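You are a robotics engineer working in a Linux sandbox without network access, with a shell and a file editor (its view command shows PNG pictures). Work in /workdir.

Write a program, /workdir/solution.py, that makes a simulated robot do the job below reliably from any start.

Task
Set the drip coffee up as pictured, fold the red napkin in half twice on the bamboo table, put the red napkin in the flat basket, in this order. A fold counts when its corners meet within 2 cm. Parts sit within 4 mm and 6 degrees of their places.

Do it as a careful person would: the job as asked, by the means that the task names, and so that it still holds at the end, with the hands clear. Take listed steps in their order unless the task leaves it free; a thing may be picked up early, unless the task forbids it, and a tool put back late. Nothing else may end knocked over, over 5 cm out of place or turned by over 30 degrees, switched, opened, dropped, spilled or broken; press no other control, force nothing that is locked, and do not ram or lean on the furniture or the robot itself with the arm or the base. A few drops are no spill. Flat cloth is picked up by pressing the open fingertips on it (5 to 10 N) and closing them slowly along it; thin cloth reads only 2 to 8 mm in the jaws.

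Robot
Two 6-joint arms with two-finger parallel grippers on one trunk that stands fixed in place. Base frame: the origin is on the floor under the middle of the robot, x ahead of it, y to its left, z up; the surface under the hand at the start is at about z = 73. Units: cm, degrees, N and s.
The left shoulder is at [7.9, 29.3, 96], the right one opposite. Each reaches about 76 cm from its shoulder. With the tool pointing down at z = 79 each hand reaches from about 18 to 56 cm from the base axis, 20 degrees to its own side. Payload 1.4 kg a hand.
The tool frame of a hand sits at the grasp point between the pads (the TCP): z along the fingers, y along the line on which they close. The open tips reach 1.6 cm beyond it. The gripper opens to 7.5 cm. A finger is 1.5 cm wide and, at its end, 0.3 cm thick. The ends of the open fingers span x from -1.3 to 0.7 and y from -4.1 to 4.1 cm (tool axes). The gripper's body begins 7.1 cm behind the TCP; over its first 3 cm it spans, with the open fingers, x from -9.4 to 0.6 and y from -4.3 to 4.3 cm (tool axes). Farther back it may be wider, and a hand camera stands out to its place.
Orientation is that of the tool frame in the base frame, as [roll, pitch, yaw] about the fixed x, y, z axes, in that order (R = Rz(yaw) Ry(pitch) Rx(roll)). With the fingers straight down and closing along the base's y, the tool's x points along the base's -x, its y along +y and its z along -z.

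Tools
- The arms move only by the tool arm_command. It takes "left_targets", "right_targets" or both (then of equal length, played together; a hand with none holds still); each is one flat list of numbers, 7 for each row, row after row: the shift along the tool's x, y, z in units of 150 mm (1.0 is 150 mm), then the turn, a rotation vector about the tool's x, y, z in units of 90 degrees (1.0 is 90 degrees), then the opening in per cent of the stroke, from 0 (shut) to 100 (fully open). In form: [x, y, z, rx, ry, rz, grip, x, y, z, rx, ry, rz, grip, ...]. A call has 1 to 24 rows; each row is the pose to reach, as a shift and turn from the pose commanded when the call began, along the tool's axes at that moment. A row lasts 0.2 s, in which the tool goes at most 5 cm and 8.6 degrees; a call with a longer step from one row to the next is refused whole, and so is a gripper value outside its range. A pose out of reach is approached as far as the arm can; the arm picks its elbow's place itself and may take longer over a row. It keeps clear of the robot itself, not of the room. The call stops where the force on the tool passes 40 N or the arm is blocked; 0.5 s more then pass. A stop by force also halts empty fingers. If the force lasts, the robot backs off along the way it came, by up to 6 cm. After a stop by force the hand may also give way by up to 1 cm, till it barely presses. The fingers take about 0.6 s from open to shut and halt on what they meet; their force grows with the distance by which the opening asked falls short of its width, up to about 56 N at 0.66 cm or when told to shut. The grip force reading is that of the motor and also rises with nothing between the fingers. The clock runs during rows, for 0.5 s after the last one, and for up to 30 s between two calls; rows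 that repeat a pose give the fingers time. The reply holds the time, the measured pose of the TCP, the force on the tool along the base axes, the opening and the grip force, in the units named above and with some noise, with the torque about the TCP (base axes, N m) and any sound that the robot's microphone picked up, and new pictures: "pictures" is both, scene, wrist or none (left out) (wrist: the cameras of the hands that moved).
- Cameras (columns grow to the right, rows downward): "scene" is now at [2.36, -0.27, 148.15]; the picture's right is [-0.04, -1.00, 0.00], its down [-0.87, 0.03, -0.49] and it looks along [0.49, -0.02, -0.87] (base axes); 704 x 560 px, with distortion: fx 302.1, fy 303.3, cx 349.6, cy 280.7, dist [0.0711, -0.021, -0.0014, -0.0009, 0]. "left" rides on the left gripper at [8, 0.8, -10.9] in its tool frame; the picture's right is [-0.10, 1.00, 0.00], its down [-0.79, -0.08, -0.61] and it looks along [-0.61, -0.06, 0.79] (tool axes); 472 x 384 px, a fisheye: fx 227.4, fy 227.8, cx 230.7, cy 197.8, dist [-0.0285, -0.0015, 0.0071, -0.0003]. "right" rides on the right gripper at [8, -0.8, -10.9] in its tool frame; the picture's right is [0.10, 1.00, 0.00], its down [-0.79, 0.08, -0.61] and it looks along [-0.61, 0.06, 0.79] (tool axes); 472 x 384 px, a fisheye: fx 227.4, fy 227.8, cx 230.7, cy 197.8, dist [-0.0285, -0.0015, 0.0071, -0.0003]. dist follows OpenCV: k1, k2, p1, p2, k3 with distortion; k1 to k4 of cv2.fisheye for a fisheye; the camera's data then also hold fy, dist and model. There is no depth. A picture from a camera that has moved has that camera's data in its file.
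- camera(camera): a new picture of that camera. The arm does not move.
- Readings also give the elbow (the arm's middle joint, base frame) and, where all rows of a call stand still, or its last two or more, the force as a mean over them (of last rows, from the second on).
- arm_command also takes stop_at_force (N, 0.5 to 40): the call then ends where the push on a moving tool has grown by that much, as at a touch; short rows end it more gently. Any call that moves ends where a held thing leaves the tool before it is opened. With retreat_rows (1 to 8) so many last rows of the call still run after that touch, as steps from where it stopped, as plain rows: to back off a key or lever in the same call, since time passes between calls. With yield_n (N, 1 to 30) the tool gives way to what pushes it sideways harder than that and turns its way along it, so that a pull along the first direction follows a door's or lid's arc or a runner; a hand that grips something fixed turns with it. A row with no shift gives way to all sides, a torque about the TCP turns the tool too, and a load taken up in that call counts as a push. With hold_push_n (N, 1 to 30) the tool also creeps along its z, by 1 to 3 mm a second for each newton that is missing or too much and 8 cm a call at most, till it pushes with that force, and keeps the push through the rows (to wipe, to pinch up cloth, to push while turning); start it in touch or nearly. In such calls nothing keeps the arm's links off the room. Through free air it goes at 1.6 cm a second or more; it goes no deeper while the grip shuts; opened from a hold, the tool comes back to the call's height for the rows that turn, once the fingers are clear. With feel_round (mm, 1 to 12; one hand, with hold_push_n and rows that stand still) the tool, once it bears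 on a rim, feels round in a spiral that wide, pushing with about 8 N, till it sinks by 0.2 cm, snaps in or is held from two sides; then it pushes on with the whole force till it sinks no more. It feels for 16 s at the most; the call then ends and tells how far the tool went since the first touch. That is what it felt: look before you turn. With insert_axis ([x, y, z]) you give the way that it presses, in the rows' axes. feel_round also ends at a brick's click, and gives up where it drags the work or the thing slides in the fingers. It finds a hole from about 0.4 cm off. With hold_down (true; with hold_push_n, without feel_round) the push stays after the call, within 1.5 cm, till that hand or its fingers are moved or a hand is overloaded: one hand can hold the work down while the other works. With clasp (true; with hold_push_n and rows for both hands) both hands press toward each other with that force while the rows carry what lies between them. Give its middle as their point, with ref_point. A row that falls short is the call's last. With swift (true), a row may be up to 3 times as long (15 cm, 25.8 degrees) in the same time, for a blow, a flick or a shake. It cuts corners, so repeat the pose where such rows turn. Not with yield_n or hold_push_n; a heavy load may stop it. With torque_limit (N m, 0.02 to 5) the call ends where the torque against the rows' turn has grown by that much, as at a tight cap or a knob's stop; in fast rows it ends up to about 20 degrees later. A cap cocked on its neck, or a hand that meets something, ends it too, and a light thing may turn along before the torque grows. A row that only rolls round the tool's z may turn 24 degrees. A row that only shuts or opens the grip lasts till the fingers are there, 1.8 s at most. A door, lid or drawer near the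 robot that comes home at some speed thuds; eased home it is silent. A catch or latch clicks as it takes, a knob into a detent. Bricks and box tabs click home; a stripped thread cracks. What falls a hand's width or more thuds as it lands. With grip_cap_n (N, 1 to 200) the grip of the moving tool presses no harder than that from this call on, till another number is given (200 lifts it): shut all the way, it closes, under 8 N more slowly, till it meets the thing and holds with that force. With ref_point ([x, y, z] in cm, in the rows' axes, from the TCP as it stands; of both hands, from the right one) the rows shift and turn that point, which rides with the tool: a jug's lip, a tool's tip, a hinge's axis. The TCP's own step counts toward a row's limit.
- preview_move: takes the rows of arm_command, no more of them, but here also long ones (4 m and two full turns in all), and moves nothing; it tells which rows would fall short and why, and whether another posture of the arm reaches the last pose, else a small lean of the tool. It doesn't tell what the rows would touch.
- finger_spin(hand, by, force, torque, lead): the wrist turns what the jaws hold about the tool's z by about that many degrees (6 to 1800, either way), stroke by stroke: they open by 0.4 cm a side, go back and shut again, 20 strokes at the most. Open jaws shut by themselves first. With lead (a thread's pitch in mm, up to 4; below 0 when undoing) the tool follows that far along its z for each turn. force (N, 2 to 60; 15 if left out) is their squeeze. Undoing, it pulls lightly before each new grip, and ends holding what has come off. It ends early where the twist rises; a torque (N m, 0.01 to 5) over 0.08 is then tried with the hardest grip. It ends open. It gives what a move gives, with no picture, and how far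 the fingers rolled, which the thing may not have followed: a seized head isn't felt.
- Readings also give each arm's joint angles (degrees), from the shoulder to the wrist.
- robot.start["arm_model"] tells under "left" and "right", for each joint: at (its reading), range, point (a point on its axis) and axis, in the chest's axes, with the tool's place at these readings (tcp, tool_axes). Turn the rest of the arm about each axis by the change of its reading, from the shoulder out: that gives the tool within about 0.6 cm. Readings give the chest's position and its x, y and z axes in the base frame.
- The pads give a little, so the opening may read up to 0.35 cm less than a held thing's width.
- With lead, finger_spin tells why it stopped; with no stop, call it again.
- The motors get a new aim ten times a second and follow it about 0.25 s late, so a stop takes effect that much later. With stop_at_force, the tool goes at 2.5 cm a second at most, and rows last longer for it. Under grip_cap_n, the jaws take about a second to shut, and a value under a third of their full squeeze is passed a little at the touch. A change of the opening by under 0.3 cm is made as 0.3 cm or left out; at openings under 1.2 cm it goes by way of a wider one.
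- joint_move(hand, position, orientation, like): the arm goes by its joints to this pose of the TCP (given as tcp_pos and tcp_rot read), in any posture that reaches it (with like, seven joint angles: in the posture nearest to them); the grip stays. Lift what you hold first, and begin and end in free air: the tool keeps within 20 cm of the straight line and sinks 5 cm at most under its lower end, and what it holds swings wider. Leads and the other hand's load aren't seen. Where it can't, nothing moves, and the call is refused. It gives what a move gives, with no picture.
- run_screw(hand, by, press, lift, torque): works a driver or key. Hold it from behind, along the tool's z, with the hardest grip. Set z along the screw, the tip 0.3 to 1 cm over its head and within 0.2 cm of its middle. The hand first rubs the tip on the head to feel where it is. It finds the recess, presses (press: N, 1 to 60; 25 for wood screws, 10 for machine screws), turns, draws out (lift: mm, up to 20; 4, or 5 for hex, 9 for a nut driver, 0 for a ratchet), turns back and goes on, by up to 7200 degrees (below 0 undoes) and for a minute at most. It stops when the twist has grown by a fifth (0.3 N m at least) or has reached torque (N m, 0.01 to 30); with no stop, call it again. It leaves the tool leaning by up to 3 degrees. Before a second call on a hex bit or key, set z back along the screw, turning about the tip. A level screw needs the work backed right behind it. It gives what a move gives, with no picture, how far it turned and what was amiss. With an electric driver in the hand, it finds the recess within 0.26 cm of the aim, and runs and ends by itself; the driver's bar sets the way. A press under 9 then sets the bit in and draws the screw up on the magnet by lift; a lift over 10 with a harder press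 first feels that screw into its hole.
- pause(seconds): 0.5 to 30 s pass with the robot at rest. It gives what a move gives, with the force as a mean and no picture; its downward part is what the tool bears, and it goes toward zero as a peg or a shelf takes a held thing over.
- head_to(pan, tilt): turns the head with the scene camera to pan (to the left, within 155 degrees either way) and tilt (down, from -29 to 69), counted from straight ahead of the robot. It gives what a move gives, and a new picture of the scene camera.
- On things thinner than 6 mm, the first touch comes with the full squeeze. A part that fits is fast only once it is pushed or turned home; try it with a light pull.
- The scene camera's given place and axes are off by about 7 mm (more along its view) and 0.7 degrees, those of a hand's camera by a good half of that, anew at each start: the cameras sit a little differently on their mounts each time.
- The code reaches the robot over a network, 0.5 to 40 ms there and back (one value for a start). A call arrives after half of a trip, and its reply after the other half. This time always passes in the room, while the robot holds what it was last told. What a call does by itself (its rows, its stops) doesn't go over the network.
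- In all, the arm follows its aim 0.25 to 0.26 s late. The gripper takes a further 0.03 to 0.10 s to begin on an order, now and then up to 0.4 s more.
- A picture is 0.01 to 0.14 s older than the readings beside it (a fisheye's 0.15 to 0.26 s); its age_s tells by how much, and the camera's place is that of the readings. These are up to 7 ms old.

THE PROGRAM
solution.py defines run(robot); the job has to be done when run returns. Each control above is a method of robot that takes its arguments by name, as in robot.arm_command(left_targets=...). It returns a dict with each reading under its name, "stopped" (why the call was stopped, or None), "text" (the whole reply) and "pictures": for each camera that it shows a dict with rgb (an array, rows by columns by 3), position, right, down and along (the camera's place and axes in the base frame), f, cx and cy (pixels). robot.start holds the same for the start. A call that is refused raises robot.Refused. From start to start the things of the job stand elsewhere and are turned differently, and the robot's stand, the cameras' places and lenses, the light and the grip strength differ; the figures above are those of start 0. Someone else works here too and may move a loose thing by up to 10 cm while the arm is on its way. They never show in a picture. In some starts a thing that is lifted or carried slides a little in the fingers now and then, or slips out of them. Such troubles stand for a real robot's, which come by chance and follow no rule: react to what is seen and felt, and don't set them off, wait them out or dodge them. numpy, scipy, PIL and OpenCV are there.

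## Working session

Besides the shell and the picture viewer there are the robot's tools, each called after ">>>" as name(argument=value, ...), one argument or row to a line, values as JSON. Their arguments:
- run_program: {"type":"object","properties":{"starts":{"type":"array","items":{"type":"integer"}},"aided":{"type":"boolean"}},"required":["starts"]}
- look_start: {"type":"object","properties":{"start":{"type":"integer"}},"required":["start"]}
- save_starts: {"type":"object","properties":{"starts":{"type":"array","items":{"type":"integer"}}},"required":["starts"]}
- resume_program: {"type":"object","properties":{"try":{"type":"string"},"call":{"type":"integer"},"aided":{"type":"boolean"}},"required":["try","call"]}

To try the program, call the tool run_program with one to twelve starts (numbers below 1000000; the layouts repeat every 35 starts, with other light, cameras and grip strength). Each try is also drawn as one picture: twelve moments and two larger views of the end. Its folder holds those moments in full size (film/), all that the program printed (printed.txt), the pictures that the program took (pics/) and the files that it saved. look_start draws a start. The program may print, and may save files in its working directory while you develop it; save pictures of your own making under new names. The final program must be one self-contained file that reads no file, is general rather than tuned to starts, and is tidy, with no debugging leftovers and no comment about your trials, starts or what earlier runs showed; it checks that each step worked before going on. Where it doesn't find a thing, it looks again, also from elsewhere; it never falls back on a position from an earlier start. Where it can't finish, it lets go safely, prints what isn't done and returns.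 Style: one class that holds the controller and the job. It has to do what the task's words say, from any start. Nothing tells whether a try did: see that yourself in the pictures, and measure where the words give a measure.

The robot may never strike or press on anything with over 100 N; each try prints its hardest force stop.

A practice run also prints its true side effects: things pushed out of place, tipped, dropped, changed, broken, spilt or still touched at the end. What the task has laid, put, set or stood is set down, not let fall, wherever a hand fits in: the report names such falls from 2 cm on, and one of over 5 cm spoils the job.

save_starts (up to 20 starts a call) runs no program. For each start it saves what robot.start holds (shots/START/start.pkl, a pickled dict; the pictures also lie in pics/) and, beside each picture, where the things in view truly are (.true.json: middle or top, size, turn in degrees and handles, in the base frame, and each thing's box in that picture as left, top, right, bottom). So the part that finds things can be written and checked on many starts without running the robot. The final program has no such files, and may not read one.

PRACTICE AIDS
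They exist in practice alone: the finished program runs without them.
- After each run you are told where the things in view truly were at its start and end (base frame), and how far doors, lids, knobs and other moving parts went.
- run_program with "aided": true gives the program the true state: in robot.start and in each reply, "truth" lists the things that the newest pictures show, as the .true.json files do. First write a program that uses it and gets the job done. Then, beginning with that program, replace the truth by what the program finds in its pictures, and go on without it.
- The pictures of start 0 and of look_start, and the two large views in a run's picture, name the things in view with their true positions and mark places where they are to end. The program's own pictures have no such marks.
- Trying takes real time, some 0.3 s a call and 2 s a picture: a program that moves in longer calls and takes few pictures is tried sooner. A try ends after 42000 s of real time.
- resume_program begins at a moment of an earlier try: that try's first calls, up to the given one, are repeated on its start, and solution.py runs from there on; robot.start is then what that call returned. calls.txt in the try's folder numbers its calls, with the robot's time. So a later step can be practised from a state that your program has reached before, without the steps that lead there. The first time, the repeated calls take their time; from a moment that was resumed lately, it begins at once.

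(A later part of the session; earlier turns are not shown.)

```bash
cd /workdir && cat src/10_geom.py src/20_shapes.py src/35_search.py src/45_cloth.py
```

```text
"""Sets up the drip coffee, folds the red napkin twice and lays it in the flat basket.

The arms' readings are off by degrees, so one Kalman filter holds the errors of the arms and the
cameras together with the poses of the things. Each picture updates it by fitting the things' edges.
Units are cm and degrees; a pose is a 4 x 4 matrix.
"""
import contextlib
import itertools

import cv2
import numpy as np
from numpy.linalg import norm
from scipy.optimize import least_squares

TABLE = 73.0
SIDE = {'left': -1, 'right': 1}
JOINT_LOW = np.array([-148, -88, 14, -88, 2, -118])
JOINT_HIGH = np.array([173, 118, 175, 88, 178, 118])
STROKE = 7.5
TIP = 1.6


# ---------------------------------------------------------------- poses and the arm's kinematics

def turn(axis, angle):
    c, s = np.cos(np.radians(angle)), np.sin(np.radians(angle))
    i, j = (axis + 1) % 3, (axis + 2) % 3
    pose = np.eye(4)
    pose[i, i], pose[i, j], pose[j, i], pose[j, j] = c, -s, s, c
    return pose


def shift(x=0.0, y=0.0, z=0.0):
    pose = np.eye(4)
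    pose[:3, 3] = x, y, z
    return pose


def invert(pose):
    back = np.eye(4)
    back[:3, :3] = pose[:3, :3].T
    back[:3, 3] = -pose[:3, 3] @ pose[:3, :3]
    return back


def carry(pose, points):
    return np.asarray(points) @ pose[:3, :3].T + pose[:3, 3]


def twist(vector):
    """The pose for a shift and a rotation vector."""
    pose = shift(*vector[:3])
    pose[:3, :3] = cv2.Rodrigues(np.radians(np.asarray(vector[3:], float)))[0]
    return pose


def untwist(pose):
    axis = np.array([pose[2, 1] - pose[1, 2], pose[0, 2] - pose[2, 0], pose[1, 0] - pose[0, 1]]) / 2
    sine = max(norm(axis), 1e-12)
    angle = np.degrees(np.arctan2(sine, (np.trace(pose) - 2) / 2))
    return np.concatenate([pose[:3, 3], axis * angle / sine])


def blend(start, end, share):
    return start @ twist(untwist(invert(start) @ end) * share)


def heading(vector):
    return np.degrees(np.arctan2(vector[1], vector[0]))


def tool_pose(point, yaw, lean=0.0):
    """Fingers down, then leaning so that they point toward the heading yaw."""
    return shift(*point) @ turn(2, yaw) @ turn(1, 180 - lean)


FLANGE_TO_TOOL = shift(16.63, 0, -4.4) @ turn(1, 90)


def links(hand, q):
    """The poses of the arm's six joints and of the tool."""
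    s = SIDE[hand]
    steps = [shift(6, -30 * s, 96) @ turn(2, s * q[0]), shift(2) @ turn(1, q[1]),
             shift(z=26.4) @ turn(1, q[2] - 90), shift(24.5, 0, 6) @ turn(1, q[3]),
             shift(7.4) @ turn(2, s * (90 - q[4])), turn(0, s * q[5]), FLANGE_TO_TOOL]
    return list(itertools.accumulate(steps, np.matmul))


def joints(hand, pose):
    """The joint angles for a tool pose; out of reach, the elbow is straight."""
    s = SIDE[hand]
    wrist = shift(-6, 30 * s, -96) @ pose @ invert(FLANGE_TO_TOOL)
    swing = heading(wrist[:2, 3])
    wrist = turn(2, -swing) @ wrist
    yaw, pitch = np.degrees(np.arcsin(np.clip(wrist[1, 0], -1, 1))), heading([wrist[0, 0], -wrist[2, 0]])
    roll = heading((turn(2, -yaw) @ turn(1, -pitch) @ wrist)[1:3, 1])
    out, _, up = wrist[:3, 3] - [2, 0, 0] - 7.4 * turn(1, pitch)[:3, 0]
    upper, fore = 26.4, np.hypot(24.5, 6)
    bend = np.arccos(np.clip((out ** 2 + up ** 2 - upper ** 2 - fore ** 2) / (2 * upper * fore), -1, 1))
    shoulder = heading([up, out]) - heading([upper + fore * np.cos(bend), fore * np.sin(bend)])
    elbow = np.degrees(bend) + heading([24.5, 6])
    return np.array([s * swing, shoulder, elbow, pitch - shoulder - elbow + 90, 90 - s * yaw, s * roll])


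# The robot keeps balls of these radii round its wrist, gripper, fingers and camera clear of itself.
GUARD = np.array([6.5, 8.5, 8.8, 7, 4.4])
# An arm's shape as balls: the link that each rides on, its place there and its radius.
ARM_BALLS = np.array([[1, 0, 0, 22, 6.5], [2, 2, 0, 5, 7.5], [2, 11, 0, 6, 5.5], [2, 19, 0, 6, 5.3], [3, 1, 0, 0.5, 5.2],
                      [4, 0, 0, 6, 4.3], [4, 0, 0, 0, 4], [6, -4.4, 0, -15, 3.8], [6, -2, 0, -1.5, 2.2],
                      *([6, x, y, -7.5, 2.8] for x in (-2, -7) for y in (-3.5, 0, 3.5)),
                      [6, 9, 0, -12.4, 2.4], [6, 4, 0, -13, 1.5]])


def room_between(poses):
    """How far the two arms keep apart."""
    on, places, radii = ARM_BALLS[:, 0].astype(int), ARM_BALLS[:, 1:4], ARM_BALLS[:, 4]
    chains = (np.array(links(hand, joints(hand, poses[hand])))[on, :3] for hand in SIDE)
    left, right = (np.einsum('nij,nj->ni', chain[..., :3], places) + chain[..., 3] for chain in chains)
    return (norm(left[:, None] - right, axis=2) - radii[:, None] - radii).min()


def body_room(hand, q):
    """How far the wrist and the hand keep from the robot's own cross beam and shoulder post."""
    chain = links(hand, q)
    points = np.vstack([chain[3][:3, 3], chain[4][:3, 3], carry(chain[6], [[-4.4, 0, -9], [-2, 0, -3], [7, 0, -11]])])
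    beam = norm(np.maximum(abs(points - [0, 0, 83.2]) - [15, 42.5, 0.45], 0), axis=1)
    post = np.hypot(norm(points[:, :2] - [6, -30 * SIDE[hand]], axis=1) - 4, np.maximum(abs(points[:, 2] - 92) - 7, 0))
    return (np.minimum(beam, post) - GUARD).min()


def leeway(hand, pose):
    """Degrees to the nearest joint limit; the last of the elbow's stretch and the robot's body count as limits."""
    q = joints(hand, pose)
    return min((q - JOINT_LOW).min(), (JOINT_HIGH - q).min(), (q[2] - 26) / 2, 2 * body_room(hand, q) - 2)


def joint_loads(hand, q):
    """The torques (N m) of the arm's own weight."""
    chain = links(hand, q)
    spots = [link[:3, 3] for link in chain]
    masses = [(1, 1.5, (spots[1] + spots[2]) / 2), (2, 1.0, (spots[2] + spots[3]) / 2),
              (3, 0.5, (spots[3] + spots[4]) / 2), (5, 0.9, carry(chain[6], [-3, 0, -9]))]
    s = SIDE[hand]
    loads = []
    for i, (axis, sign) in enumerate([(2, s), (1, 1), (1, 1), (1, 1), (2, -s), (0, s)]):
        lever = sum(kg * (middle - spots[i]) for link, kg, middle in masses if link >= i)
        loads.append(sign * chain[i][:3, axis] @ np.cross(lever, [0, 0, -0.0981]))
    return np.array(loads)


def derive(function, x, used, step=0.01):
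    """A function's value and its Jacobian, which is worked out in the used columns only."""
    value = function(x)
    slope = np.zeros((len(value), len(x)))
    for i in used:
        moved = x.copy()
        moved[i] += step
        slope[:, i] = (function(moved) - value) / step
    return value, slope


# ---------------------------------------------------------------- what the things look like

# How an edge shows: its kind, the weights of brightness, blueness and redness, and its half width.
STEP, RIDGE, CONTRAST, LEANING = range(4)
DARK = (STEP, 1.0, 0, 0, 0.06)
STEEL = (LEANING, 0.5, -1.6, 0.6, 0.08)
GLASS = (STEP, 0, -2.5, 2.5, 0.1)
GLASS_RIM = (RIDGE, 0.3, 1.5, -1.5, 0.25)
GREEN = (LEANING, 0.5, -0.5, 3.0, 0.14)
GREEN_RIM = (RIDGE, 0.3, 0, -2.5, 0.28)
WHITE_RIM = (RIDGE, 0.8, 0.4, 0, 0.25)
SKYLINE = (CONTRAST, 0.8, 0.5, 0.5, 0.08)
GROOVE = (RIDGE, -2.5, 0, 0, 0.3)
WICKER = (STEP, 1.3, 0, 0, 0.15)
ANY = (CONTRAST, 0.8, 1.0, 1.0, 0.08)
PINK = (STEP, 0, -1.5, -1.05, 0.15)
# The slopes of the line of sight between which an edge shows, where they aren't the usual ones.
SLOPES = {GREEN_RIM: (0.2, 1), SKYLINE: (-0.05, 0.2)}

# The rings on the server, as x, y and inner radius in its own frame.
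SEATS = {'tumbler': (-3.69, 0.0, 2.55), 'pot': (4.81, 3.6, 2.0), 'tea': (4.81, -3.6, 1.63)}
BOARD, RING_TOP, RING_WALL = 1.2, 1.9, 0.44

# Level edges: look, the half that shows (1 near, -1 far, 0 both), radius, height, and, where they
# aren't zero, the middle and half the straight lengths. Each thing's origin is under its middle.
RINGS = {
    'server': [(DARK, 1, 2.03, 0.0, 0, 0, 6.43, 4.69), (DARK, -1, 2.05, 1.03, 0, 0, 6.4, 4.73)]
    + [(GROOVE, 1, r + RING_WALL, 1.44, x, y) for x, y, r in SEATS.values()]
    + [(GROOVE, -1, r, 1.54, x, y) for x, y, r in SEATS.values()],
    'basket': [(WICKER, 1, 1.7, 0.16, 0, 0, 8.23, 8.23), (WICKER, -1, 1.45, 2.15, 0, 0, 8.3, 8.3)],
    'phin': [(DARK, 0, 2.44, 6.05), (STEEL, 0, 3.68, 0.81)],
    'tea': [(WHITE_RIM, 0, 2.24, 4.13), (ANY, 1, 1.64, 0.05)],
    'pot': [(GREEN_RIM, 0, 1.94, 4.48), (SKYLINE, -1, 2.0, 4.6), (GREEN, 1, 1.8, -0.05)],
    'lid': [(STEEL, 0, 2.9, 0.73), (DARK, -1, 0.74, 2.91), (DARK, 1, 0.74, 1.65)],
    'press': [(STEEL, 0, 2.29, 0.27)],
    'tumbler': [(GLASS_RIM, 0, 2.64, 7.7), (GLASS, 0, 2.17, 0.73), (GLASS, 1, 2.46, 0.07)],
}
# Side walls: look, then radius and height at the bottom and at the top.
WALLS = {
    'phin': [(ANY, 2.72, 1.4, 2.72, 5.2)],
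    'tea': [(ANY, 2.08, 2.2, 2.32, 3.7)],
    'pot': [(GREEN, 1.89, 0.5, 2.02, 4.0)],
    'lid': [(DARK, 0.74, 1.7, 0.74, 2.9)],
    'press': [(ANY, 0.61, 2.8, 0.61, 3.9)],
    'tumbler': [(GLASS, 2.52, 1.0, 2.78, 7.3)],
}
# The open napkin's corners, counter-clockwise from the near left, and how far the hem after each bows out.
CORNERS = np.array([[-15.44, 15.12, 0.15], [-14.91, -15.12, 0.15], [15.45, -15.12, 0.15], [14.9, 15.12, 0.15]])
BOWS = [[-0.39, -0.83, -1.17, -1.25, -1.12, -1.0, -0.96, -1.0, -0.94, -0.69, -0.31],
        [-0.11, -0.21, -0.12, 0.11, 0.39, 0.61, 0.63, 0.46, 0.2, 0.1, 0.02],
        [-0.03, -0.07, -0.04, 0.2, 0.57, 0.75, 0.7, 0.42, 0.15, 0.06, 0.06],
        [-0.36, -0.68, -0.84, -0.82, -0.64, -0.54, -0.47, -0.5, -0.55, -0.44, -0.24]]
# Rings of known colour: radius, height, brightness, and blueness and redness beyond the table's.
COLOURS = {
    'server': [(2.0, 1.0, 0.4, -0.05, 0.15), (5.5, 1.0, 0.4, -0.03, 0.13)],
    'basket': [(3.0, 0.4, 0.72, -0.05, 0.02), (6.0, 0.4, 0.72, -0.05, 0.02)],
    'phin': [(0.7, 6.0, 0.19, 0.29, -0.06), (1.6, 6.0, 0.19, 0.29, -0.06)],
    'tea': [(0.9, 3.3, 0.73, -0.3, -0.03), (1.4, 3.3, 0.73, -0.22, -0.03)],
    'pot': [(0.8, 3.8, 1.13, 0.23, -0.12), (1.94, 4.4, 0.92, 0.19, -0.14)],
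    'lid': [(0.1, 2.5, 0.25, 0.34, -0.13), (2.1, 0.9, 0.7, 0.32, -0.12)],
    'press': [(0.1, 2.0, 0.68, 0.3, -0.11), (1.5, 0.3, 0.7, 0.33, -0.13)],
    'tumbler': [(1.2, 0.8, 0.87, 0.11, -0.07), (1.5, 3.5, 0.9, 0.11, -0.08)],
}
# The room that each part takes, as cylinders: radius, bottom and top.
BODIES = {
    'tumbler': [(2.8, 0, 7.8)],
    'phin': [(2.7, 0, 6.1), (3.7, 0.5, 0.8)],
    'press': [(2.25, 0, 0.2), (0.25, 0, 2.7), (0.6, 2.7, 4.0)],
    'lid': [(2.9, 0, 0.7), (1.8, 0, 1.2), (0.7, 0, 3.1)],
    'pot': [(2.08, 0, 4.6)],
    'tea': [(1.55, 0, 1.5), (2.05, 1.5, 3.0), (2.33, 3.0, 4.2)],
}
HEIGHTS = {name: max(top for _, _, top in body) for name, body in BODIES.items()}
# A finger's outer edge on the camera's side and its inner edge on the far side, from the pad outward.
FINGER_BACK = np.array([[0.49, 0.33, 1.27], [0.5, 0.5, 0.37], [0.51, 0.64, -0.63], [0.52, 0.91, -1.63],
                        [0.54, 1.34, -2.63], [0.55, 1.74, -3.63], [0.56, 2.15, -4.63]])
FINGER_FACE = np.array([[-0.46, -0.02, 1.37], [-1.59, 0.02, 0.47], [-2.68, 0.08, -0.73], [-3.66, 0.14, -1.93],
                        [-4.7, 0.2, -3.13]])


def table_tint(picture):
    planes = picture['planes'][picture['clear'] > 0]
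    wood = planes[(planes[:, 0] > 0.8) & (planes[:, 1] < -0.15) & (planes[:, 1] > -0.5)]
    return np.median(wood, axis=0) * [0, 1, 1] if len(wood) > 500 else np.array([0, -0.33, 0.12])


def likeness(picture, pose, name, offsets):
    """How well a thing's colours match, from 0 to 1, for each of many offsets in the camera's frame."""
    angles = np.arange(6) * np.pi / 3
    spots = np.array([[r * np.cos(a), r * np.sin(a), *rest] for r, *rest in COLOURS[name] for a in angles])
    seen = sample(picture['planes'], project(picture, carry(pose, spots[:, :3]) + offsets[:, None]))
    miss = (seen - picture['tint'] - spots[:, 3:]) / [0.17, 0.13 if name == 'tea' else 0.06, 0.04]
    return np.exp(-(miss ** 2).sum(-1) / 4).mean(1)


def search_table(picture, camera, name):
    """Likely poses of a thing that stands anywhere on the table, the best match first."""
    step = 0.4 if name in BODIES else 0.8
    yaws = {'server': range(0, 180, 9), 'basket': range(0, 90, 9)}.get(name, [0])
    tile = np.array(list(itertools.product(np.arange(-6, 6, step), np.arange(-6, 6, step), [0])))
    seen, finds = invert(camera), []
    for x, y in itertools.product(range(24, 80, 12), range(-60, 42, 12)):
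        colour = likeness(picture, seen @ shift(x, y, TABLE), name, tile @ seen[:3, :3].T)
        grid, colour = tile[colour > 0.2], colour[colour > 0.2]
        for yaw in yaws if len(grid) else []:
            pose = shift(x, y, TABLE) @ turn(2, yaw)
            edges = unhidden_edges(name, {name: pose}, camera[:3, 3])
            edges = edges if name in BODIES else edges[edges[:, 9] == STEP]
            score = colour * match(picture, seen @ pose, edges, grid @ seen[:3, :3].T, 3.5 * step)
            for _ in range(2):
                best = np.argmax(score)
                finds.append((score[best], shift(*grid[best]) @ pose))
                score[norm(grid - grid[best], axis=1) < 3] = -1
    poses = []
    for score, pose in sorted(finds, key=lambda find: -find[0])[:200]:
        if score > 0.05 and all(norm(pose[:3, 3] - other[:3, 3]) > 2.5 for other in poses):
            poses.append(pose)
    return poses[:4] + [pose @ turn(2, 180) for pose in poses[:4] if name == 'server']


def find_on_table(picture, camera, name):
    """The search's poses, fitted and scored, the best first."""
    def edges_at(pose):
        return unhidden_edges(name, {name: camera @ pose}, camera[:3, 3])

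    finds, none = [], np.zeros((1, 3))
    for pose in search_table(picture, camera, name):
        pose = fit_edges(picture, invert(camera) @ pose, np.diag([0.4, 0.4, 0.05, 0.3, 0.3, 4]) ** 2, edges_at)[0]
        score = match(picture, pose, edges_at(pose), none) * likeness(picture, pose, name, none)
        finds.append((score[0], camera @ pose))
    return sorted(finds, key=lambda find: -find[0])


# The spots of the table at which pictures are read for cloth and for the table's edge.
PITCH = 0.2
GRID = np.dstack(np.meshgrid(np.arange(12, 85, PITCH), np.arange(-68, 58, PITCH), TABLE + 0.2, indexing='ij'))


def from_above(picture, camera):
    """The picture's planes at the grid's spots, with colours beyond the table's, and where they can be seen."""
    pixels = project(picture, carry(invert(camera), GRID))
    return sample(picture['planes'], pixels) - picture['tint'], sample(picture['clear'], pixels) > 0.9


def cloth_spots(picture, camera):
    """The spots that the largest patch of red and white check covers."""
    planes, clear = from_above(picture, camera)
    light, blue, red = np.moveaxis(planes, 2, 0)
    pink = (blue + 0.7 * red > 0.135) & (light + 1.5 * red > 0.35) & clear
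    check = cv2.blur((pink & (red > 0.08)).astype(np.float32), (11, 11)) > 0.2
    mask = pink & (cv2.dilate(check.astype(np.uint8), np.ones((13, 13), np.uint8)) > 0)
    count, labels = cv2.connectedComponents(mask.astype(np.uint8))
    return GRID[labels == 1 + np.argmax(np.bincount(labels[mask] - 1, minlength=1))] if count > 1 else GRID[:0, 0]


def cloth_corners(spots, yaw):
    """The corners of a patch, counter-clockwise from the near left as seen along yaw, and its frame."""
    (x, y), _, angle = cv2.minAreaRect(spots[:, :2].astype(np.float32))
    frame = shift(x, y, TABLE) @ turn(2, yaw + (angle - yaw + 45) % 90 - 45)
    return spots[np.argmax(carry(invert(frame), spots)[:, :2] @ np.sign(CORNERS[:, :2]).T, axis=0)], frame


def table_edge(picture, camera, y):
    """How far ahead the table begins near y."""
    light = np.median(from_above(picture, camera)[0][:, abs(GRID[0, :, 1] - y) < 22, 0], axis=1)[:150]
    return GRID[3 + np.argmax((light[6:] - light[:-6]) * light[6:] ** 2), 0, 0]


# ---------------------------------------------------------------- how the hands hold cloth

SQUARE = 30.3


def strains(hand, pose, gap, poses):
    """What speaks against a pose: joint limits, reach and nearby things."""
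    farther = shift(*2.5 * outward(hand, pose[:3, 3])) @ pose
    short = norm((links(hand, joints(hand, farther))[-1] - farther)[:3, 3])
    room = min(clearance([pose], gap, poses, ('table', 'basket')),
               clearance([shift(z=z) @ pose for z in (0, 2, 4, 6)], gap, {name: poses[name] for name in STACKING}) - 0.5)
    return np.array([max(6 - leeway(hand, pose), 0) / 2.2 + 2 * short, 1.7 * max(1.5 - room, 0)])


def ease(aims, poses, guesses=None, level=(), fixed=None, gap=0.0, upright=10, onward=(0, 0, 0)):
    """For each hand's spot and yaw, the tool's pose with the least swing, lean and roll that reach it with ease.

    Also returns these tilts. The hands in level keep both fingertips equally high. fixed holds the pose of a hand that stays.
    """
    def unpack(values):
        tilts = {hand: tilt * [1, 1, hand not in level] for hand, tilt in zip(aims, values.reshape(-1, 3))}
        return {hand: tips_pose(spot, yaw + tilts[hand][0], *tilts[hand][1:]) for hand, (spot, yaw) in aims.items()}, tilts

    def faults(values):
        tools, tilts = unpack(values)
        both = {**(fixed or {}), **tools}
        parts = [[1.7 * max(margin - room_between(both), 0) if len(both) > 1 else 0]]
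        for hand, tilt in tilts.items():
            parts += [(tilt - [0, upright, 0]) / ([15, 10, 1] if hand in level else [30, 40, 30]), strains(hand, shift(*onward) @ tools[hand], gap, poses)]
        return np.concatenate(parts)

    margin = 1.8 + 0.15 * max(np.ptp([spot for spot, _ in aims.values()], axis=0).max() - 14, 0)
    starts = [np.ravel([(guesses or {}).get(hand, (0, upright, 0)) for hand in aims]), np.tile([0, 30, 0], len(aims))]
    fits = [least_squares(faults, start + 0.1, x_scale=10, ftol=0.01, max_nfev=15) for start in starts]
    return unpack(min(fits, key=lambda fit: fit.cost).x)


def gathering(pose, way, start, gap, step, follow):
    """The pose and gap of a hand that has gone from one gap to another on cloth that lies toward way.

    It follows by a share of the change, so that the inner finger stays, and rolls to keep the outer one a step lower.
    """
    pivot = shift(*carry(pose, TIPS) + way * gap / 2) @ turn(2, heading(way))
    roll = np.degrees(step / max(start + 0.3, 1.5) - step / max(gap + 0.3, 1.5))
    return shift(*way * (start - gap) * follow) @ pivot @ turn(1, roll) @ invert(pivot) @ pose, gap


def flat_frame(point, yaw):
    return shift(*point[:2], TABLE) @ turn(2, yaw)


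def line_aims(frame, x, z, width, facings):
    """Each hand's spot and yaw for holding the ends of a line, x ahead of its frame and z over it."""
    return {hand: (carry(frame, [x, -SIDE[hand] * width / 2, z]), heading(frame[:2, 0]) + 90 * facing)
            for hand, facing in facings.items()}


def strip_site(poses, edge, limit):
    """Where the first fold's open side is laid, no farther left than limit: a frame with x toward the fold.

    The strip points at the robot, keeps off the other things, and lets the hands finish both folds within easy reach.
    """
    area = np.array([[x, y, 0, 2.5] for x in np.linspace(0, 19, 5) for y in np.linspace(-15, 15, 7)])
    sites = []
    for slant, y in itertools.product(range(10, 31, 4), range(-10, 36)):
        site = flat_frame([0, y], slant - 90)
        site = shift(max(edge + V['margin'], 26) - carry(site, area[:, :3])[:, 0].min()) @ site
        balls = np.column_stack([carry(site, area[:, :3]), area[:, 3]])
        room = min(distance(balls, name, pose) for name, pose in poses.items() if name in RINGS)
        reaches = [norm(carry(site, spot)[:2] - [6, -30 * SIDE[hand]])
                   for hand, spot in (('left', [4.5, 14, 0]), ('right', [28, 0, 0]), ('right', [3.5, -14, 0]))]
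        sites.append((np.sum(np.maximum(np.subtract(reaches, [56, 48, 50]), 0) ** 2) / 10 + slant / 10 + abs(y - 10) / 50
                      + 10 * max(-room, 0) + 5 * max(balls[:, 1].max() - limit, 0), len(sites), site))
    return min(sites)[2]
```

```bash
cd /workdir && cat src/50_class.py src/80_run.py
```

```text
# ---------------------------------------------------------------- the controller and the job

# The filter's blocks of six numbers, each with its mean and standard deviation at the start. A joint's
# error is an offset, a sag under its load, a lag behind its last motion, and a play that any move renews.
ARM_ERRORS = {'offset': ([0] * 6, [1.5, 1.5, 1.5, 2, 2, 3]),
              'sag': ([0, 0.03, 0.1, 0.8, 0.8, 0], [0, 0.12, 0.25, 0.7, 0.7, 0.2]),
              'lag': ([0.12, 0.03, 0.03, 0, 0.05, 0.05], [0.06, 0.05, 0.06, 0.06, 0.07, 0.05]),
              'play': ([0] * 6, [0.07, 0.08, 0.1, 0.2, 0.25, 0.15]),
              'mount': ([0] * 6, [0.25, 0.25, 0.45, 0.4, 0.4, 0.4])}
BLOCKS = {'scene': ([0] * 6, [0.7, 0.7, 1.0, 0.7, 0.7, 0.7]), 'glance': ([0] * 6, [0.08] * 6),
          **{(hand, kind): prior for hand in SIDE for kind, prior in ARM_ERRORS.items()},
          **{name: ([0] * 6, [0] * 6) for name in (*RINGS, 'napkin')}}
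SLOT = {key: slice(6 * i, 6 * i + 6) for i, key in enumerate(BLOCKS)}
# The share of a thing's edges that a picture has to show for it to count as seen.
SEEN = {'server': 0.47, 'phin': 0.5, 'lid': 0.55, 'tea': 0.5, 'press': 0.5, 'pot': 0.45, 'tumbler': 0.4,
        'basket': 0.45, 'napkin': 0.55}
# The score that a search's find has to reach.
FOUND = {'server': 0.5, 'phin': 0.35, 'lid': 0.45, 'tea': 0.18, 'press': 0.38, 'pot': 0.25, 'tumbler': 0.24, 'basket': 0.38}


class Job:
    """A step that can't be done raises RuntimeError; the job then lets go, looks again and tries anew."""

    def __init__(self, robot):
        self.robot, self.reading = robot, robot.start
        self.x = np.concatenate([mean for mean, _ in BLOCKS.values()]).astype(float)
        self.spread = np.diag(np.concatenate([sigma for _, sigma in BLOCKS.values()]) ** 2)
        self.anchor, self.holder, self.fixtures, self.missed = {}, {}, {'table': shift(z=TABLE)}, set(FOUND)
        self.aim = {hand: self.read(hand) for hand in SIDE}
        self.gap = {hand: self.reading[hand + '_finger_gap'] for hand in SIDE}
        self.q = {hand: joints(hand, self.read(hand)) for hand in SIDE}
        self.loads = {hand: joint_loads(hand, self.q[hand]) for hand in SIDE}
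        self.sense = {hand: np.zeros(6) for hand in SIDE}
        self.mount = {hand: invert(self.read(hand)) @ camera_pose(robot.start['pictures'][hand]) for hand in SIDE}
        self.pictures, self.placed, self.adrift, self.tilts = {}, [], set(), {}
        self.cloth = self.corners = self.edge = self.origin = None
        self.yaw = 0.0

    # ------------------------------------------------------------ the belief

    def read(self, hand):
        roll, pitch, yaw = self.reading[hand + '_tcp_rot']
        return shift(*self.reading[hand + '_tcp_pos']) @ turn(2, yaw) @ turn(1, pitch) @ turn(0, roll)

    def joint_errors(self, hand, x, loads):
        offset, sag, lag, play = (x[SLOT[hand, kind]] for kind in ('offset', 'sag', 'lag', 'play'))
        return offset + sag * loads - lag * self.sense[hand] + play

    def tool(self, hand, x=None):
        """Where the hand truly is."""
        x = self.x if x is None else x
        return links(hand, self.q[hand] + self.joint_errors(hand, x, self.loads[hand]))[-1]

    def tools(self):
        return {hand: self.tool(hand) for hand in SIDE}

    def reading_for(self, hand, pose):
        """What the hand reads when it truly is at pose."""
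        q = joints(hand, pose)
        q -= self.joint_errors(hand, self.x, joint_loads(hand, q))
        return links(hand, np.clip(q, JOINT_LOW + 1, JOINT_HIGH - 1))[-1]

    def eye(self, camera, x=None):
        x = self.x if x is None else x
        if camera == 'scene':
            return self.pictures['scene']['pose'] @ twist(x[SLOT['scene']] + x[SLOT['glance']])
        return self.tool(camera, x) @ self.mount[camera] @ twist(x[SLOT[camera, 'mount']])

    def pose(self, name, x=None):
        x = self.x if x is None else x
        local = self.anchor[name] @ twist(x[SLOT[name]])
        return self.tool(self.holder[name], x) @ local if self.holder.get(name) else local

    def poses(self):
        return {**self.fixtures, **{name: self.pose(name) for name in self.anchor}}

    def columns(self, *owners):
        """The filter's entries that belong to these things, hands or cameras."""
        owners += ('glance',) * ('scene' in owners) + tuple(self.holder.get(owner) for owner in owners)
        return [i for key, slot in SLOT.items() if (key if isinstance(key, str) else key[0]) in owners
                for i in range(slot.start, slot.stop)]

    def learn(self, miss, *owners):
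        """Updates the filter with the knowledge that miss(x) is a standard normal error."""
        prior = self.x
        for _ in range(3):
            value, slope = derive(miss, self.x, self.columns(*owners))
            gain = np.linalg.solve(slope @ self.spread @ slope.T + np.eye(len(value)), slope @ self.spread).T
            before, self.x = self.x, prior - gain @ (value - slope @ (self.x - prior))
            if abs(self.x - before).max() < 0.3:
                break
        rest = np.eye(len(prior)) - gain @ slope
        self.spread = rest @ self.spread @ rest.T + gain @ gain.T

    def forget(self, key, kept, sigma):
        """Keeps only a share of what is known of a block, and adds new doubt."""
        slot, kept = SLOT[key], np.broadcast_to(kept, 6)
        self.x[slot] *= kept
        self.spread[slot] *= kept[:, None]
        self.spread[:, slot] *= kept
        self.spread[slot, slot] += np.diag(np.square(sigma))

    def put(self, name, pose, sigma):
        self.anchor[name], self.holder[name] = pose, None
        self.forget(name, 0, sigma)

    def loosen(self, name, slide, angle):
        """Allows for a thing's having moved: over its support, or between the pads."""
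        if self.holder[name]:
            lever = invert(self.anchor[name]) @ shift(*PAD)
            slope = derive(lambda v: untwist(lever @ twist(v) @ invert(lever)), np.zeros(6), range(6))[1]
            slope *= [slide, 0.005, slide, angle / 10, angle, angle / 10]
            self.spread[SLOT[name], SLOT[name]] += slope @ slope.T
        elif self.pose(name)[2, 3] > TABLE + 0.6:
            self.forget(name, 1, [slide / 2, slide / 2, slide / 2, angle, angle, 0])
        else:
            self.forget(name, 1, [slide, slide, 0, 0, 0, angle])

    def hand_over(self, name, holder):
        """Lets a thing ride with a hand from now on, or with none."""
        def local(x):
            return (invert(self.tool(holder, x)) if holder else np.eye(4)) @ self.pose(name, x)

        anchor, change = local(self.x), np.eye(len(self.x))
        change[SLOT[name]] = derive(lambda x: untwist(invert(anchor) @ local(x)), self.x, self.columns(name, holder))[1]
        self.spread = change @ self.spread @ change.T
        self.x[SLOT[name]] = 0
        self.anchor[name], self.holder[name] = anchor, holder

    def note(self, reply):
        self.reading = reply
        for hand in SIDE:
            q = joints(hand, self.read(hand))
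            moved, self.q[hand] = q - self.q[hand], q
            if abs(moved).max() > 0.12:
                self.loads[hand] = joint_loads(hand, q)
                self.sense[hand] = np.clip(self.sense[hand] + moved / 0.2, -1, 1)
                kept = np.exp(-abs(moved) / 1.0 - 0.1)
                self.forget((hand, 'play'), kept, np.sqrt(1 - kept ** 2) * ARM_ERRORS['play'][1])
                self.forget((hand, 'offset'), 1, np.full(6, 0.015 * np.sqrt(abs(moved).max())))
                for name in (name for name, holder in self.holder.items() if holder == hand):
                    self.loosen(name, 0.02 + 0.003 * abs(moved).max(), 0.2 + 0.03 * abs(moved).max())

    # ------------------------------------------------------------ looking

    def develop(self, camera, picture):
        picture = self.pictures[camera] = dict(picture, planes=colour_planes(picture['rgb']))
        if camera == 'scene':
            picture.update(pose=camera_pose(picture), clear=np.ones(picture['planes'].shape[:2], np.float32))
            self.forget('glance', 0, BLOCKS['glance'][1])
        else:
            tool = invert(self.eye(camera)) @ self.tool(camera)
            picture['clear'] = hand_mask(picture, tool, self.reading[camera + '_finger_gap'])
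        picture['tint'] = table_tint(picture)
        return picture

    def register(self, picture, relative, edges_at, enough, *owners):
        """Fits edges whose pose in the camera's frame is relative(x), and learns from them if enough are found."""
        guess = relative(self.x)
        slope = derive(lambda x: untwist(invert(guess) @ relative(x)), self.x, self.columns(*owners))[1]
        spread = slope @ self.spread @ slope.T
        pose, share, evidence = fit_edges(picture, guess, spread, edges_at)
        if enough - 0.15 < share < enough + 0.15:
            freer = fit_edges(picture, guess, 5 * spread, edges_at)
            if freer[1] > share + 0.25:
                pose, share, evidence = freer
        if share >= enough:
            self.learn(lambda x: evidence[0] @ untwist(invert(pose) @ relative(x)) - evidence[1], *owners)
        return share >= enough

    def see_fingers(self, hand, picture):
        """Learns from the fingers' outline how the camera sits on the hand."""
        picture = dict(picture, planes=colour_planes(picture['rgb']), clear=np.ones(picture['rgb'].shape[:2], 'f4'))
        edges = finger_edges(self.reading[hand + '_finger_gap'])
        return self.register(picture, lambda x: invert(self.mount[hand] @ twist(x[SLOT[hand, 'mount']])),
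                             lambda _: edges, 0.6, hand)

    def see(self, camera, name):
        """Looks for a thing in a camera's last picture: True if seen, False if it isn't there, None if unsure."""
        picture, eye, poses = self.pictures[camera], self.eye(camera), self.poses()

        def edges_at(pose):
            edges = unhidden_edges(name, {**poses, name: eye @ pose}, eye[:3, 3])
            if len(edges) == 0:
                return edges
            return edges[sample(picture['clear'], project(picture, carry(pose, edges[:, :3]))) > 0.9]

        def relative(x):
            return invert(self.eye(camera, x)) @ self.pose(name, x)

        guess = relative(self.x)
        shown, whole = len(edges_at(guess)), len(thing_edges(name, invert(guess)[:3, 3]))
        if shown < max(10, 0.3 * whole):
            return None
        if self.register(picture, relative, edges_at, SEEN[name], camera, name):
            return True
        if name in self.placed or self.sunk(name) or shown < 0.6 * whole and not self.holder[name]:
            return None
        spread = self.spread.copy()
        self.loosen(name, 0.8, 6)
        if self.register(picture, relative, edges_at, SEEN[name] + 0.1, camera, name):
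            return True
        self.spread = spread
        return False

    def observe(self, camera, picture):
        """Updates the belief from a picture."""
        self.develop(camera, picture)
        for name in SEEN:
            seen = self.see(camera, name) if name in self.anchor else None
            if seen is not None:
                self.missed = self.missed - {name} if seen else self.missed | {name}

    def search(self, camera, strictness=1.0):
        """Searches the table in a camera's last picture for the missed things; tells whether all are found."""
        for name in FOUND:
            if name not in self.missed or self.holder.get(name):
                continue
            others = {other: self.pose(other) for other in self.anchor.keys() - self.missed - set(self.placed)}
            for score, pose in find_on_table(self.pictures[camera], self.eye(camera), name):
                middle = np.append(carry(pose, [0, 0, 0.6]), 1.0)
                if score > FOUND[name] * strictness and middle[0] > (self.edge or 0) - 3 and all(
                        distance(middle, *other) > 0 for other in others.items() if other[0] in FOUND):
                    self.put(name, pose, [1, 1, 0.02, 0.1, 0.1, 3])
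                    if self.see(camera, name) or strictness == 1:
                        self.missed.discard(name)
                        break
            for part in self.placed if name == 'server' else []:
                self.put(part, seat(part, self.poses()), [0.5, 0.5, 0.1, 1.5, 1.5, 0])
        return not self.missed & {name for name in FOUND if not self.holder.get(name)}

    def survey(self):
        """Parks the hands and finds what is not where it was thought to be: with the scene camera, then with a hand's."""
        for pan, tilt, aside in ((-6, 58, 0), (-14, 62, 5), (4, 54, 8)):
            for hand in sorted(SIDE, key=lambda hand: self.read(hand)[0, 3]):
                self.park(hand, aside)
            self.note(self.robot.head_to(pan=pan, tilt=tilt))
            self.observe('scene', self.reading['pictures']['scene'])
            if self.search('scene'):
                return
        for x, y in [] if self.load('right') else itertools.product((28, 42), (-35, -18, 0)):
            self.travel('right', tool_pose([x, y, 96], heading(outward('right', [x, y]))), look=True)
            if self.search('right', 0.7):
                return
        raise RuntimeError('not found: ' + ', '.join(sorted(self.missed)))

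    # ------------------------------------------------------------ moving

    def play(self, rows, look=False, **options):
        """Sends rows of (commanded pose, opening in cm) for one or both hands; tells whether all of them ran."""
        count = len(next(iter(rows.values())))
        for first in range(0, count, 24):
            targets = {}
            for hand, line in rows.items():
                back = invert(self.aim[hand])
                targets[hand + '_targets'] = [
                    float(value) for pose, gap in line[first:first + 24]
                    for value in (*untwist(back @ pose) / np.repeat([15, 90], 3), np.clip(100 * gap / STROKE, 0, 100))]
            last = first + 24 >= count
            self.note(self.robot.arm_command(pictures='wrist' if look and last else 'none', **targets, **options))
            cut = self.reading['stopped'] or 'out of reach' in self.reading['text']
            for hand, line in rows.items():
                self.aim[hand], self.gap[hand] = line[first:first + 24][-1]
                if cut or 'hold_push_n' in options:
                    self.aim[hand] = self.read(hand)
                    self.adrift.add(hand)
            for name, holder in self.holder.items():
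                if holder and self.gap[holder] == 0 and not self.holds(holder, GRIPS[name][0]):
                    self.hand_over(name, None)
                    self.put(name, shift(*self.pose(name)[:2, 3], TABLE), [2, 2, 0.02, 0.1, 0.1, 3])
                    self.missed.add(name)
                    raise RuntimeError(f'the {name} slipped out of the fingers')
            if cut:
                return False
        for hand in rows if look else []:
            self.observe(hand, self.reading['pictures'][hand])
        return True

    def settle(self, hand):
        """Makes the commanded pose known again after a call that left it unknown. For free air only."""
        if hand in self.adrift:
            self.aim[hand] = self.read(hand)
            with contextlib.suppress(self.robot.Refused):
                self.note(self.robot.joint_move(hand=hand, position=self.reading[hand + '_tcp_pos'],
                                                orientation=self.reading[hand + '_tcp_rot'],
                                                like=self.reading[hand + '_joint angles']))
                self.adrift.discard(hand)

    def glide(self, ways, gap=None, speed=3.0, look=False, rest=0, **options):
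        """Moves hands together through commanded poses, easing into and out of each."""
        rows = {hand: [] for hand in ways}
        for leg in range(len(next(iter(ways.values())))):
            ends = {hand: ([self.aim[hand]] + way)[leg:leg + 2] for hand, way in ways.items()}
            if all(abs(a - b).max() < 1e-3 for a, b in ends.values()):
                continue
            cruise = max(steps_between(a, b, speed, 2.7 * speed) for a, b in ends.values())
            pace = np.minimum(1, (np.minimum(np.arange(cruise + 2), np.arange(cruise + 2)[::-1]) + 1) / 3)
            pace = pace if cruise > 1 else np.ones(1)
            for hand, (a, b) in ends.items():
                rows[hand] += [blend(a, b, share) for share in np.cumsum(pace) / pace.sum()]
        for hand, line in rows.items():
            line += [ways[hand][-1]] * max(rest, 2 * look, len(line) == 0)
        return self.play({hand: [(pose, self.gap[hand] if gap is None else gap) for pose in line]
                          for hand, line in rows.items()}, look, **options)

    def go(self, hand, *poses, **options):
        """Moves a hand through true poses."""
        return self.glide({hand: [self.reading_for(hand, pose) for pose in poses]}, **options)

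    def nudge(self, hand, pose, wiggle=0.0, **options):
        """Corrects a hand by what it lacks of a true pose nearby, so that friction is made up for.

        The command never lies more than a light push under the hand. A wiggle circles round it on the way.
        """
        wanted = self.reading_for(hand, pose)
        lead = untwist(invert(wanted) @ self.aim[hand] @ invert(self.tool(hand)) @ pose)
        lead *= np.repeat([min(1, 1.0 / (norm(lead[:3]) + 1e-9)), min(1, 1.0 / (norm(lead[3:]) + 1e-9))], 3)
        aim = wanted @ twist(lead)
        aim[2, 3] = max(aim[2, 3], self.read(hand)[2, 3] - 1.1)
        if wiggle:
            phases = np.linspace(0, np.pi, 22)
            way = [shift(*wiggle * np.sin(a) ** 0.5 * turn(2, np.degrees(6 * a))[:2, 0]) @ aim for a in phases[:-1]]
            return self.play({hand: [(pose, self.gap[hand]) for pose in way + [aim] * 3]}, **options)
        return self.glide({hand: [aim]}, **{'speed': 0.7, **options})

    def load(self, hand):
        for name, holder in self.holder.items():
            if holder == hand:
                return name, invert(self.tool(hand)) @ self.pose(name)
        return None

    def travel(self, hand, goal, spared=(), **options):
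        """Takes a hand to a true pose, over whatever stands between."""
        gap = max(self.reading[hand + '_finger_gap'], options.get('gap') or 0)
        way, _ = plan_route(hand, self.tools(), goal, gap, self.poses(), spared, self.load(hand))
        if hand in self.adrift or options.get('gap', STROKE) < gap - 0.1:
            self.go(hand, way.pop(0))
            self.settle(hand)
        if not self.go(hand, *way, **options):
            raise RuntimeError('the arm did not get to where it was sent')

    def park(self, hand, aside=0):
        """Takes a hand out of the scene camera's way; what it holds stays upright."""
        goal = tool_pose([22 - aside / 2, -(41 + aside) * SIDE[hand], 100], -20 * SIDE[hand])
        if self.load(hand):
            lean = np.degrees(np.arccos(-self.tool(hand)[2, 2]))
            goal = tool_pose([28, -(50 + aside) * SIDE[hand], 93], -40 * SIDE[hand], lean)
        if norm((self.tool(hand) - goal)[:3, 3]) > 3.5:
            self.travel(hand, goal)

    def fingers(self, hand, gap, rows=3, **options):
        line = [(self.aim[hand], value) for value in np.linspace(self.reading[hand + '_finger_gap'], gap, rows + 1)[1:]]
        return self.play({hand: line + line[-1:] * 2}, **options)

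    # ------------------------------------------------------------ the whole job

    def release(self):
        """Sets down what the hands hold, and lets go."""
        pinching = [hand for hand in SIDE if self.holds_cloth(hand)]
        if pinching:
            for hand in pinching:
                self.settle(hand)
            drop = min(clearance([self.tool(hand)], 0, self.poses()) for hand in pinching) - 2
            self.glide({hand: [shift(z=-max(drop, 0)) @ self.aim[hand]] for hand in pinching}, speed=1.5)
        for hand in SIDE:
            if self.load(hand):
                name = self.load(hand)[0]
                self.go(hand, shift(z=STACKING[name][2] + 1.5) @ self.tool(hand), speed=1.0)
                self.stand(name, hand, *self.origin)
            elif self.gap[hand] == 0:
                self.fingers(hand, min(self.reading[hand + '_finger_gap'] + 2, STROKE))
                self.withdraw(hand, 3)

    def attempt(self, step, *arguments):
        """Does a step of the job; after a trouble it lets go, looks and tries again. Tells whether it is done."""
        for tries in range(V['tries']):
            try:
                if tries:
                    self.release()
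                    for hand in SIDE:
                        self.forget((hand, 'offset'), 1, np.full(6, 0.5))
                    self.survey()
                step(*arguments)
                return True
            except (RuntimeError, self.robot.Refused) as trouble:
                print(trouble)
        return False

    def begin(self):
        self.find_napkin()
        self.fixtures['card'] = shift(*self.pose('server')[:3, 3]) @ CARD

    def finish(self):
        self.release()
        for hand in sorted(SIDE, key=lambda hand: self.read(hand)[0, 3]):
            self.park(hand)

    def run(self):
        for hand in SIDE:
            self.see_fingers(hand, self.robot.start['pictures'][hand])
        steps = [('finding the things', self.begin), ('making room', self.make_room),
                 *((f'setting up the {name}', self.place, name) for name in STACKING),
                 ('folding the napkin', self.fold), ('putting the napkin in the basket', self.stow)]
        while steps and self.attempt(*steps[0][1:]):
            del steps[0]
        for _ in range(2):
            with contextlib.suppress(RuntimeError, self.robot.Refused):
                self.finish()
        print('Not done: ' + ', '.join(words for words, *_ in steps) if steps else 'Done.')


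def run(robot):
    Job(robot).run()
```

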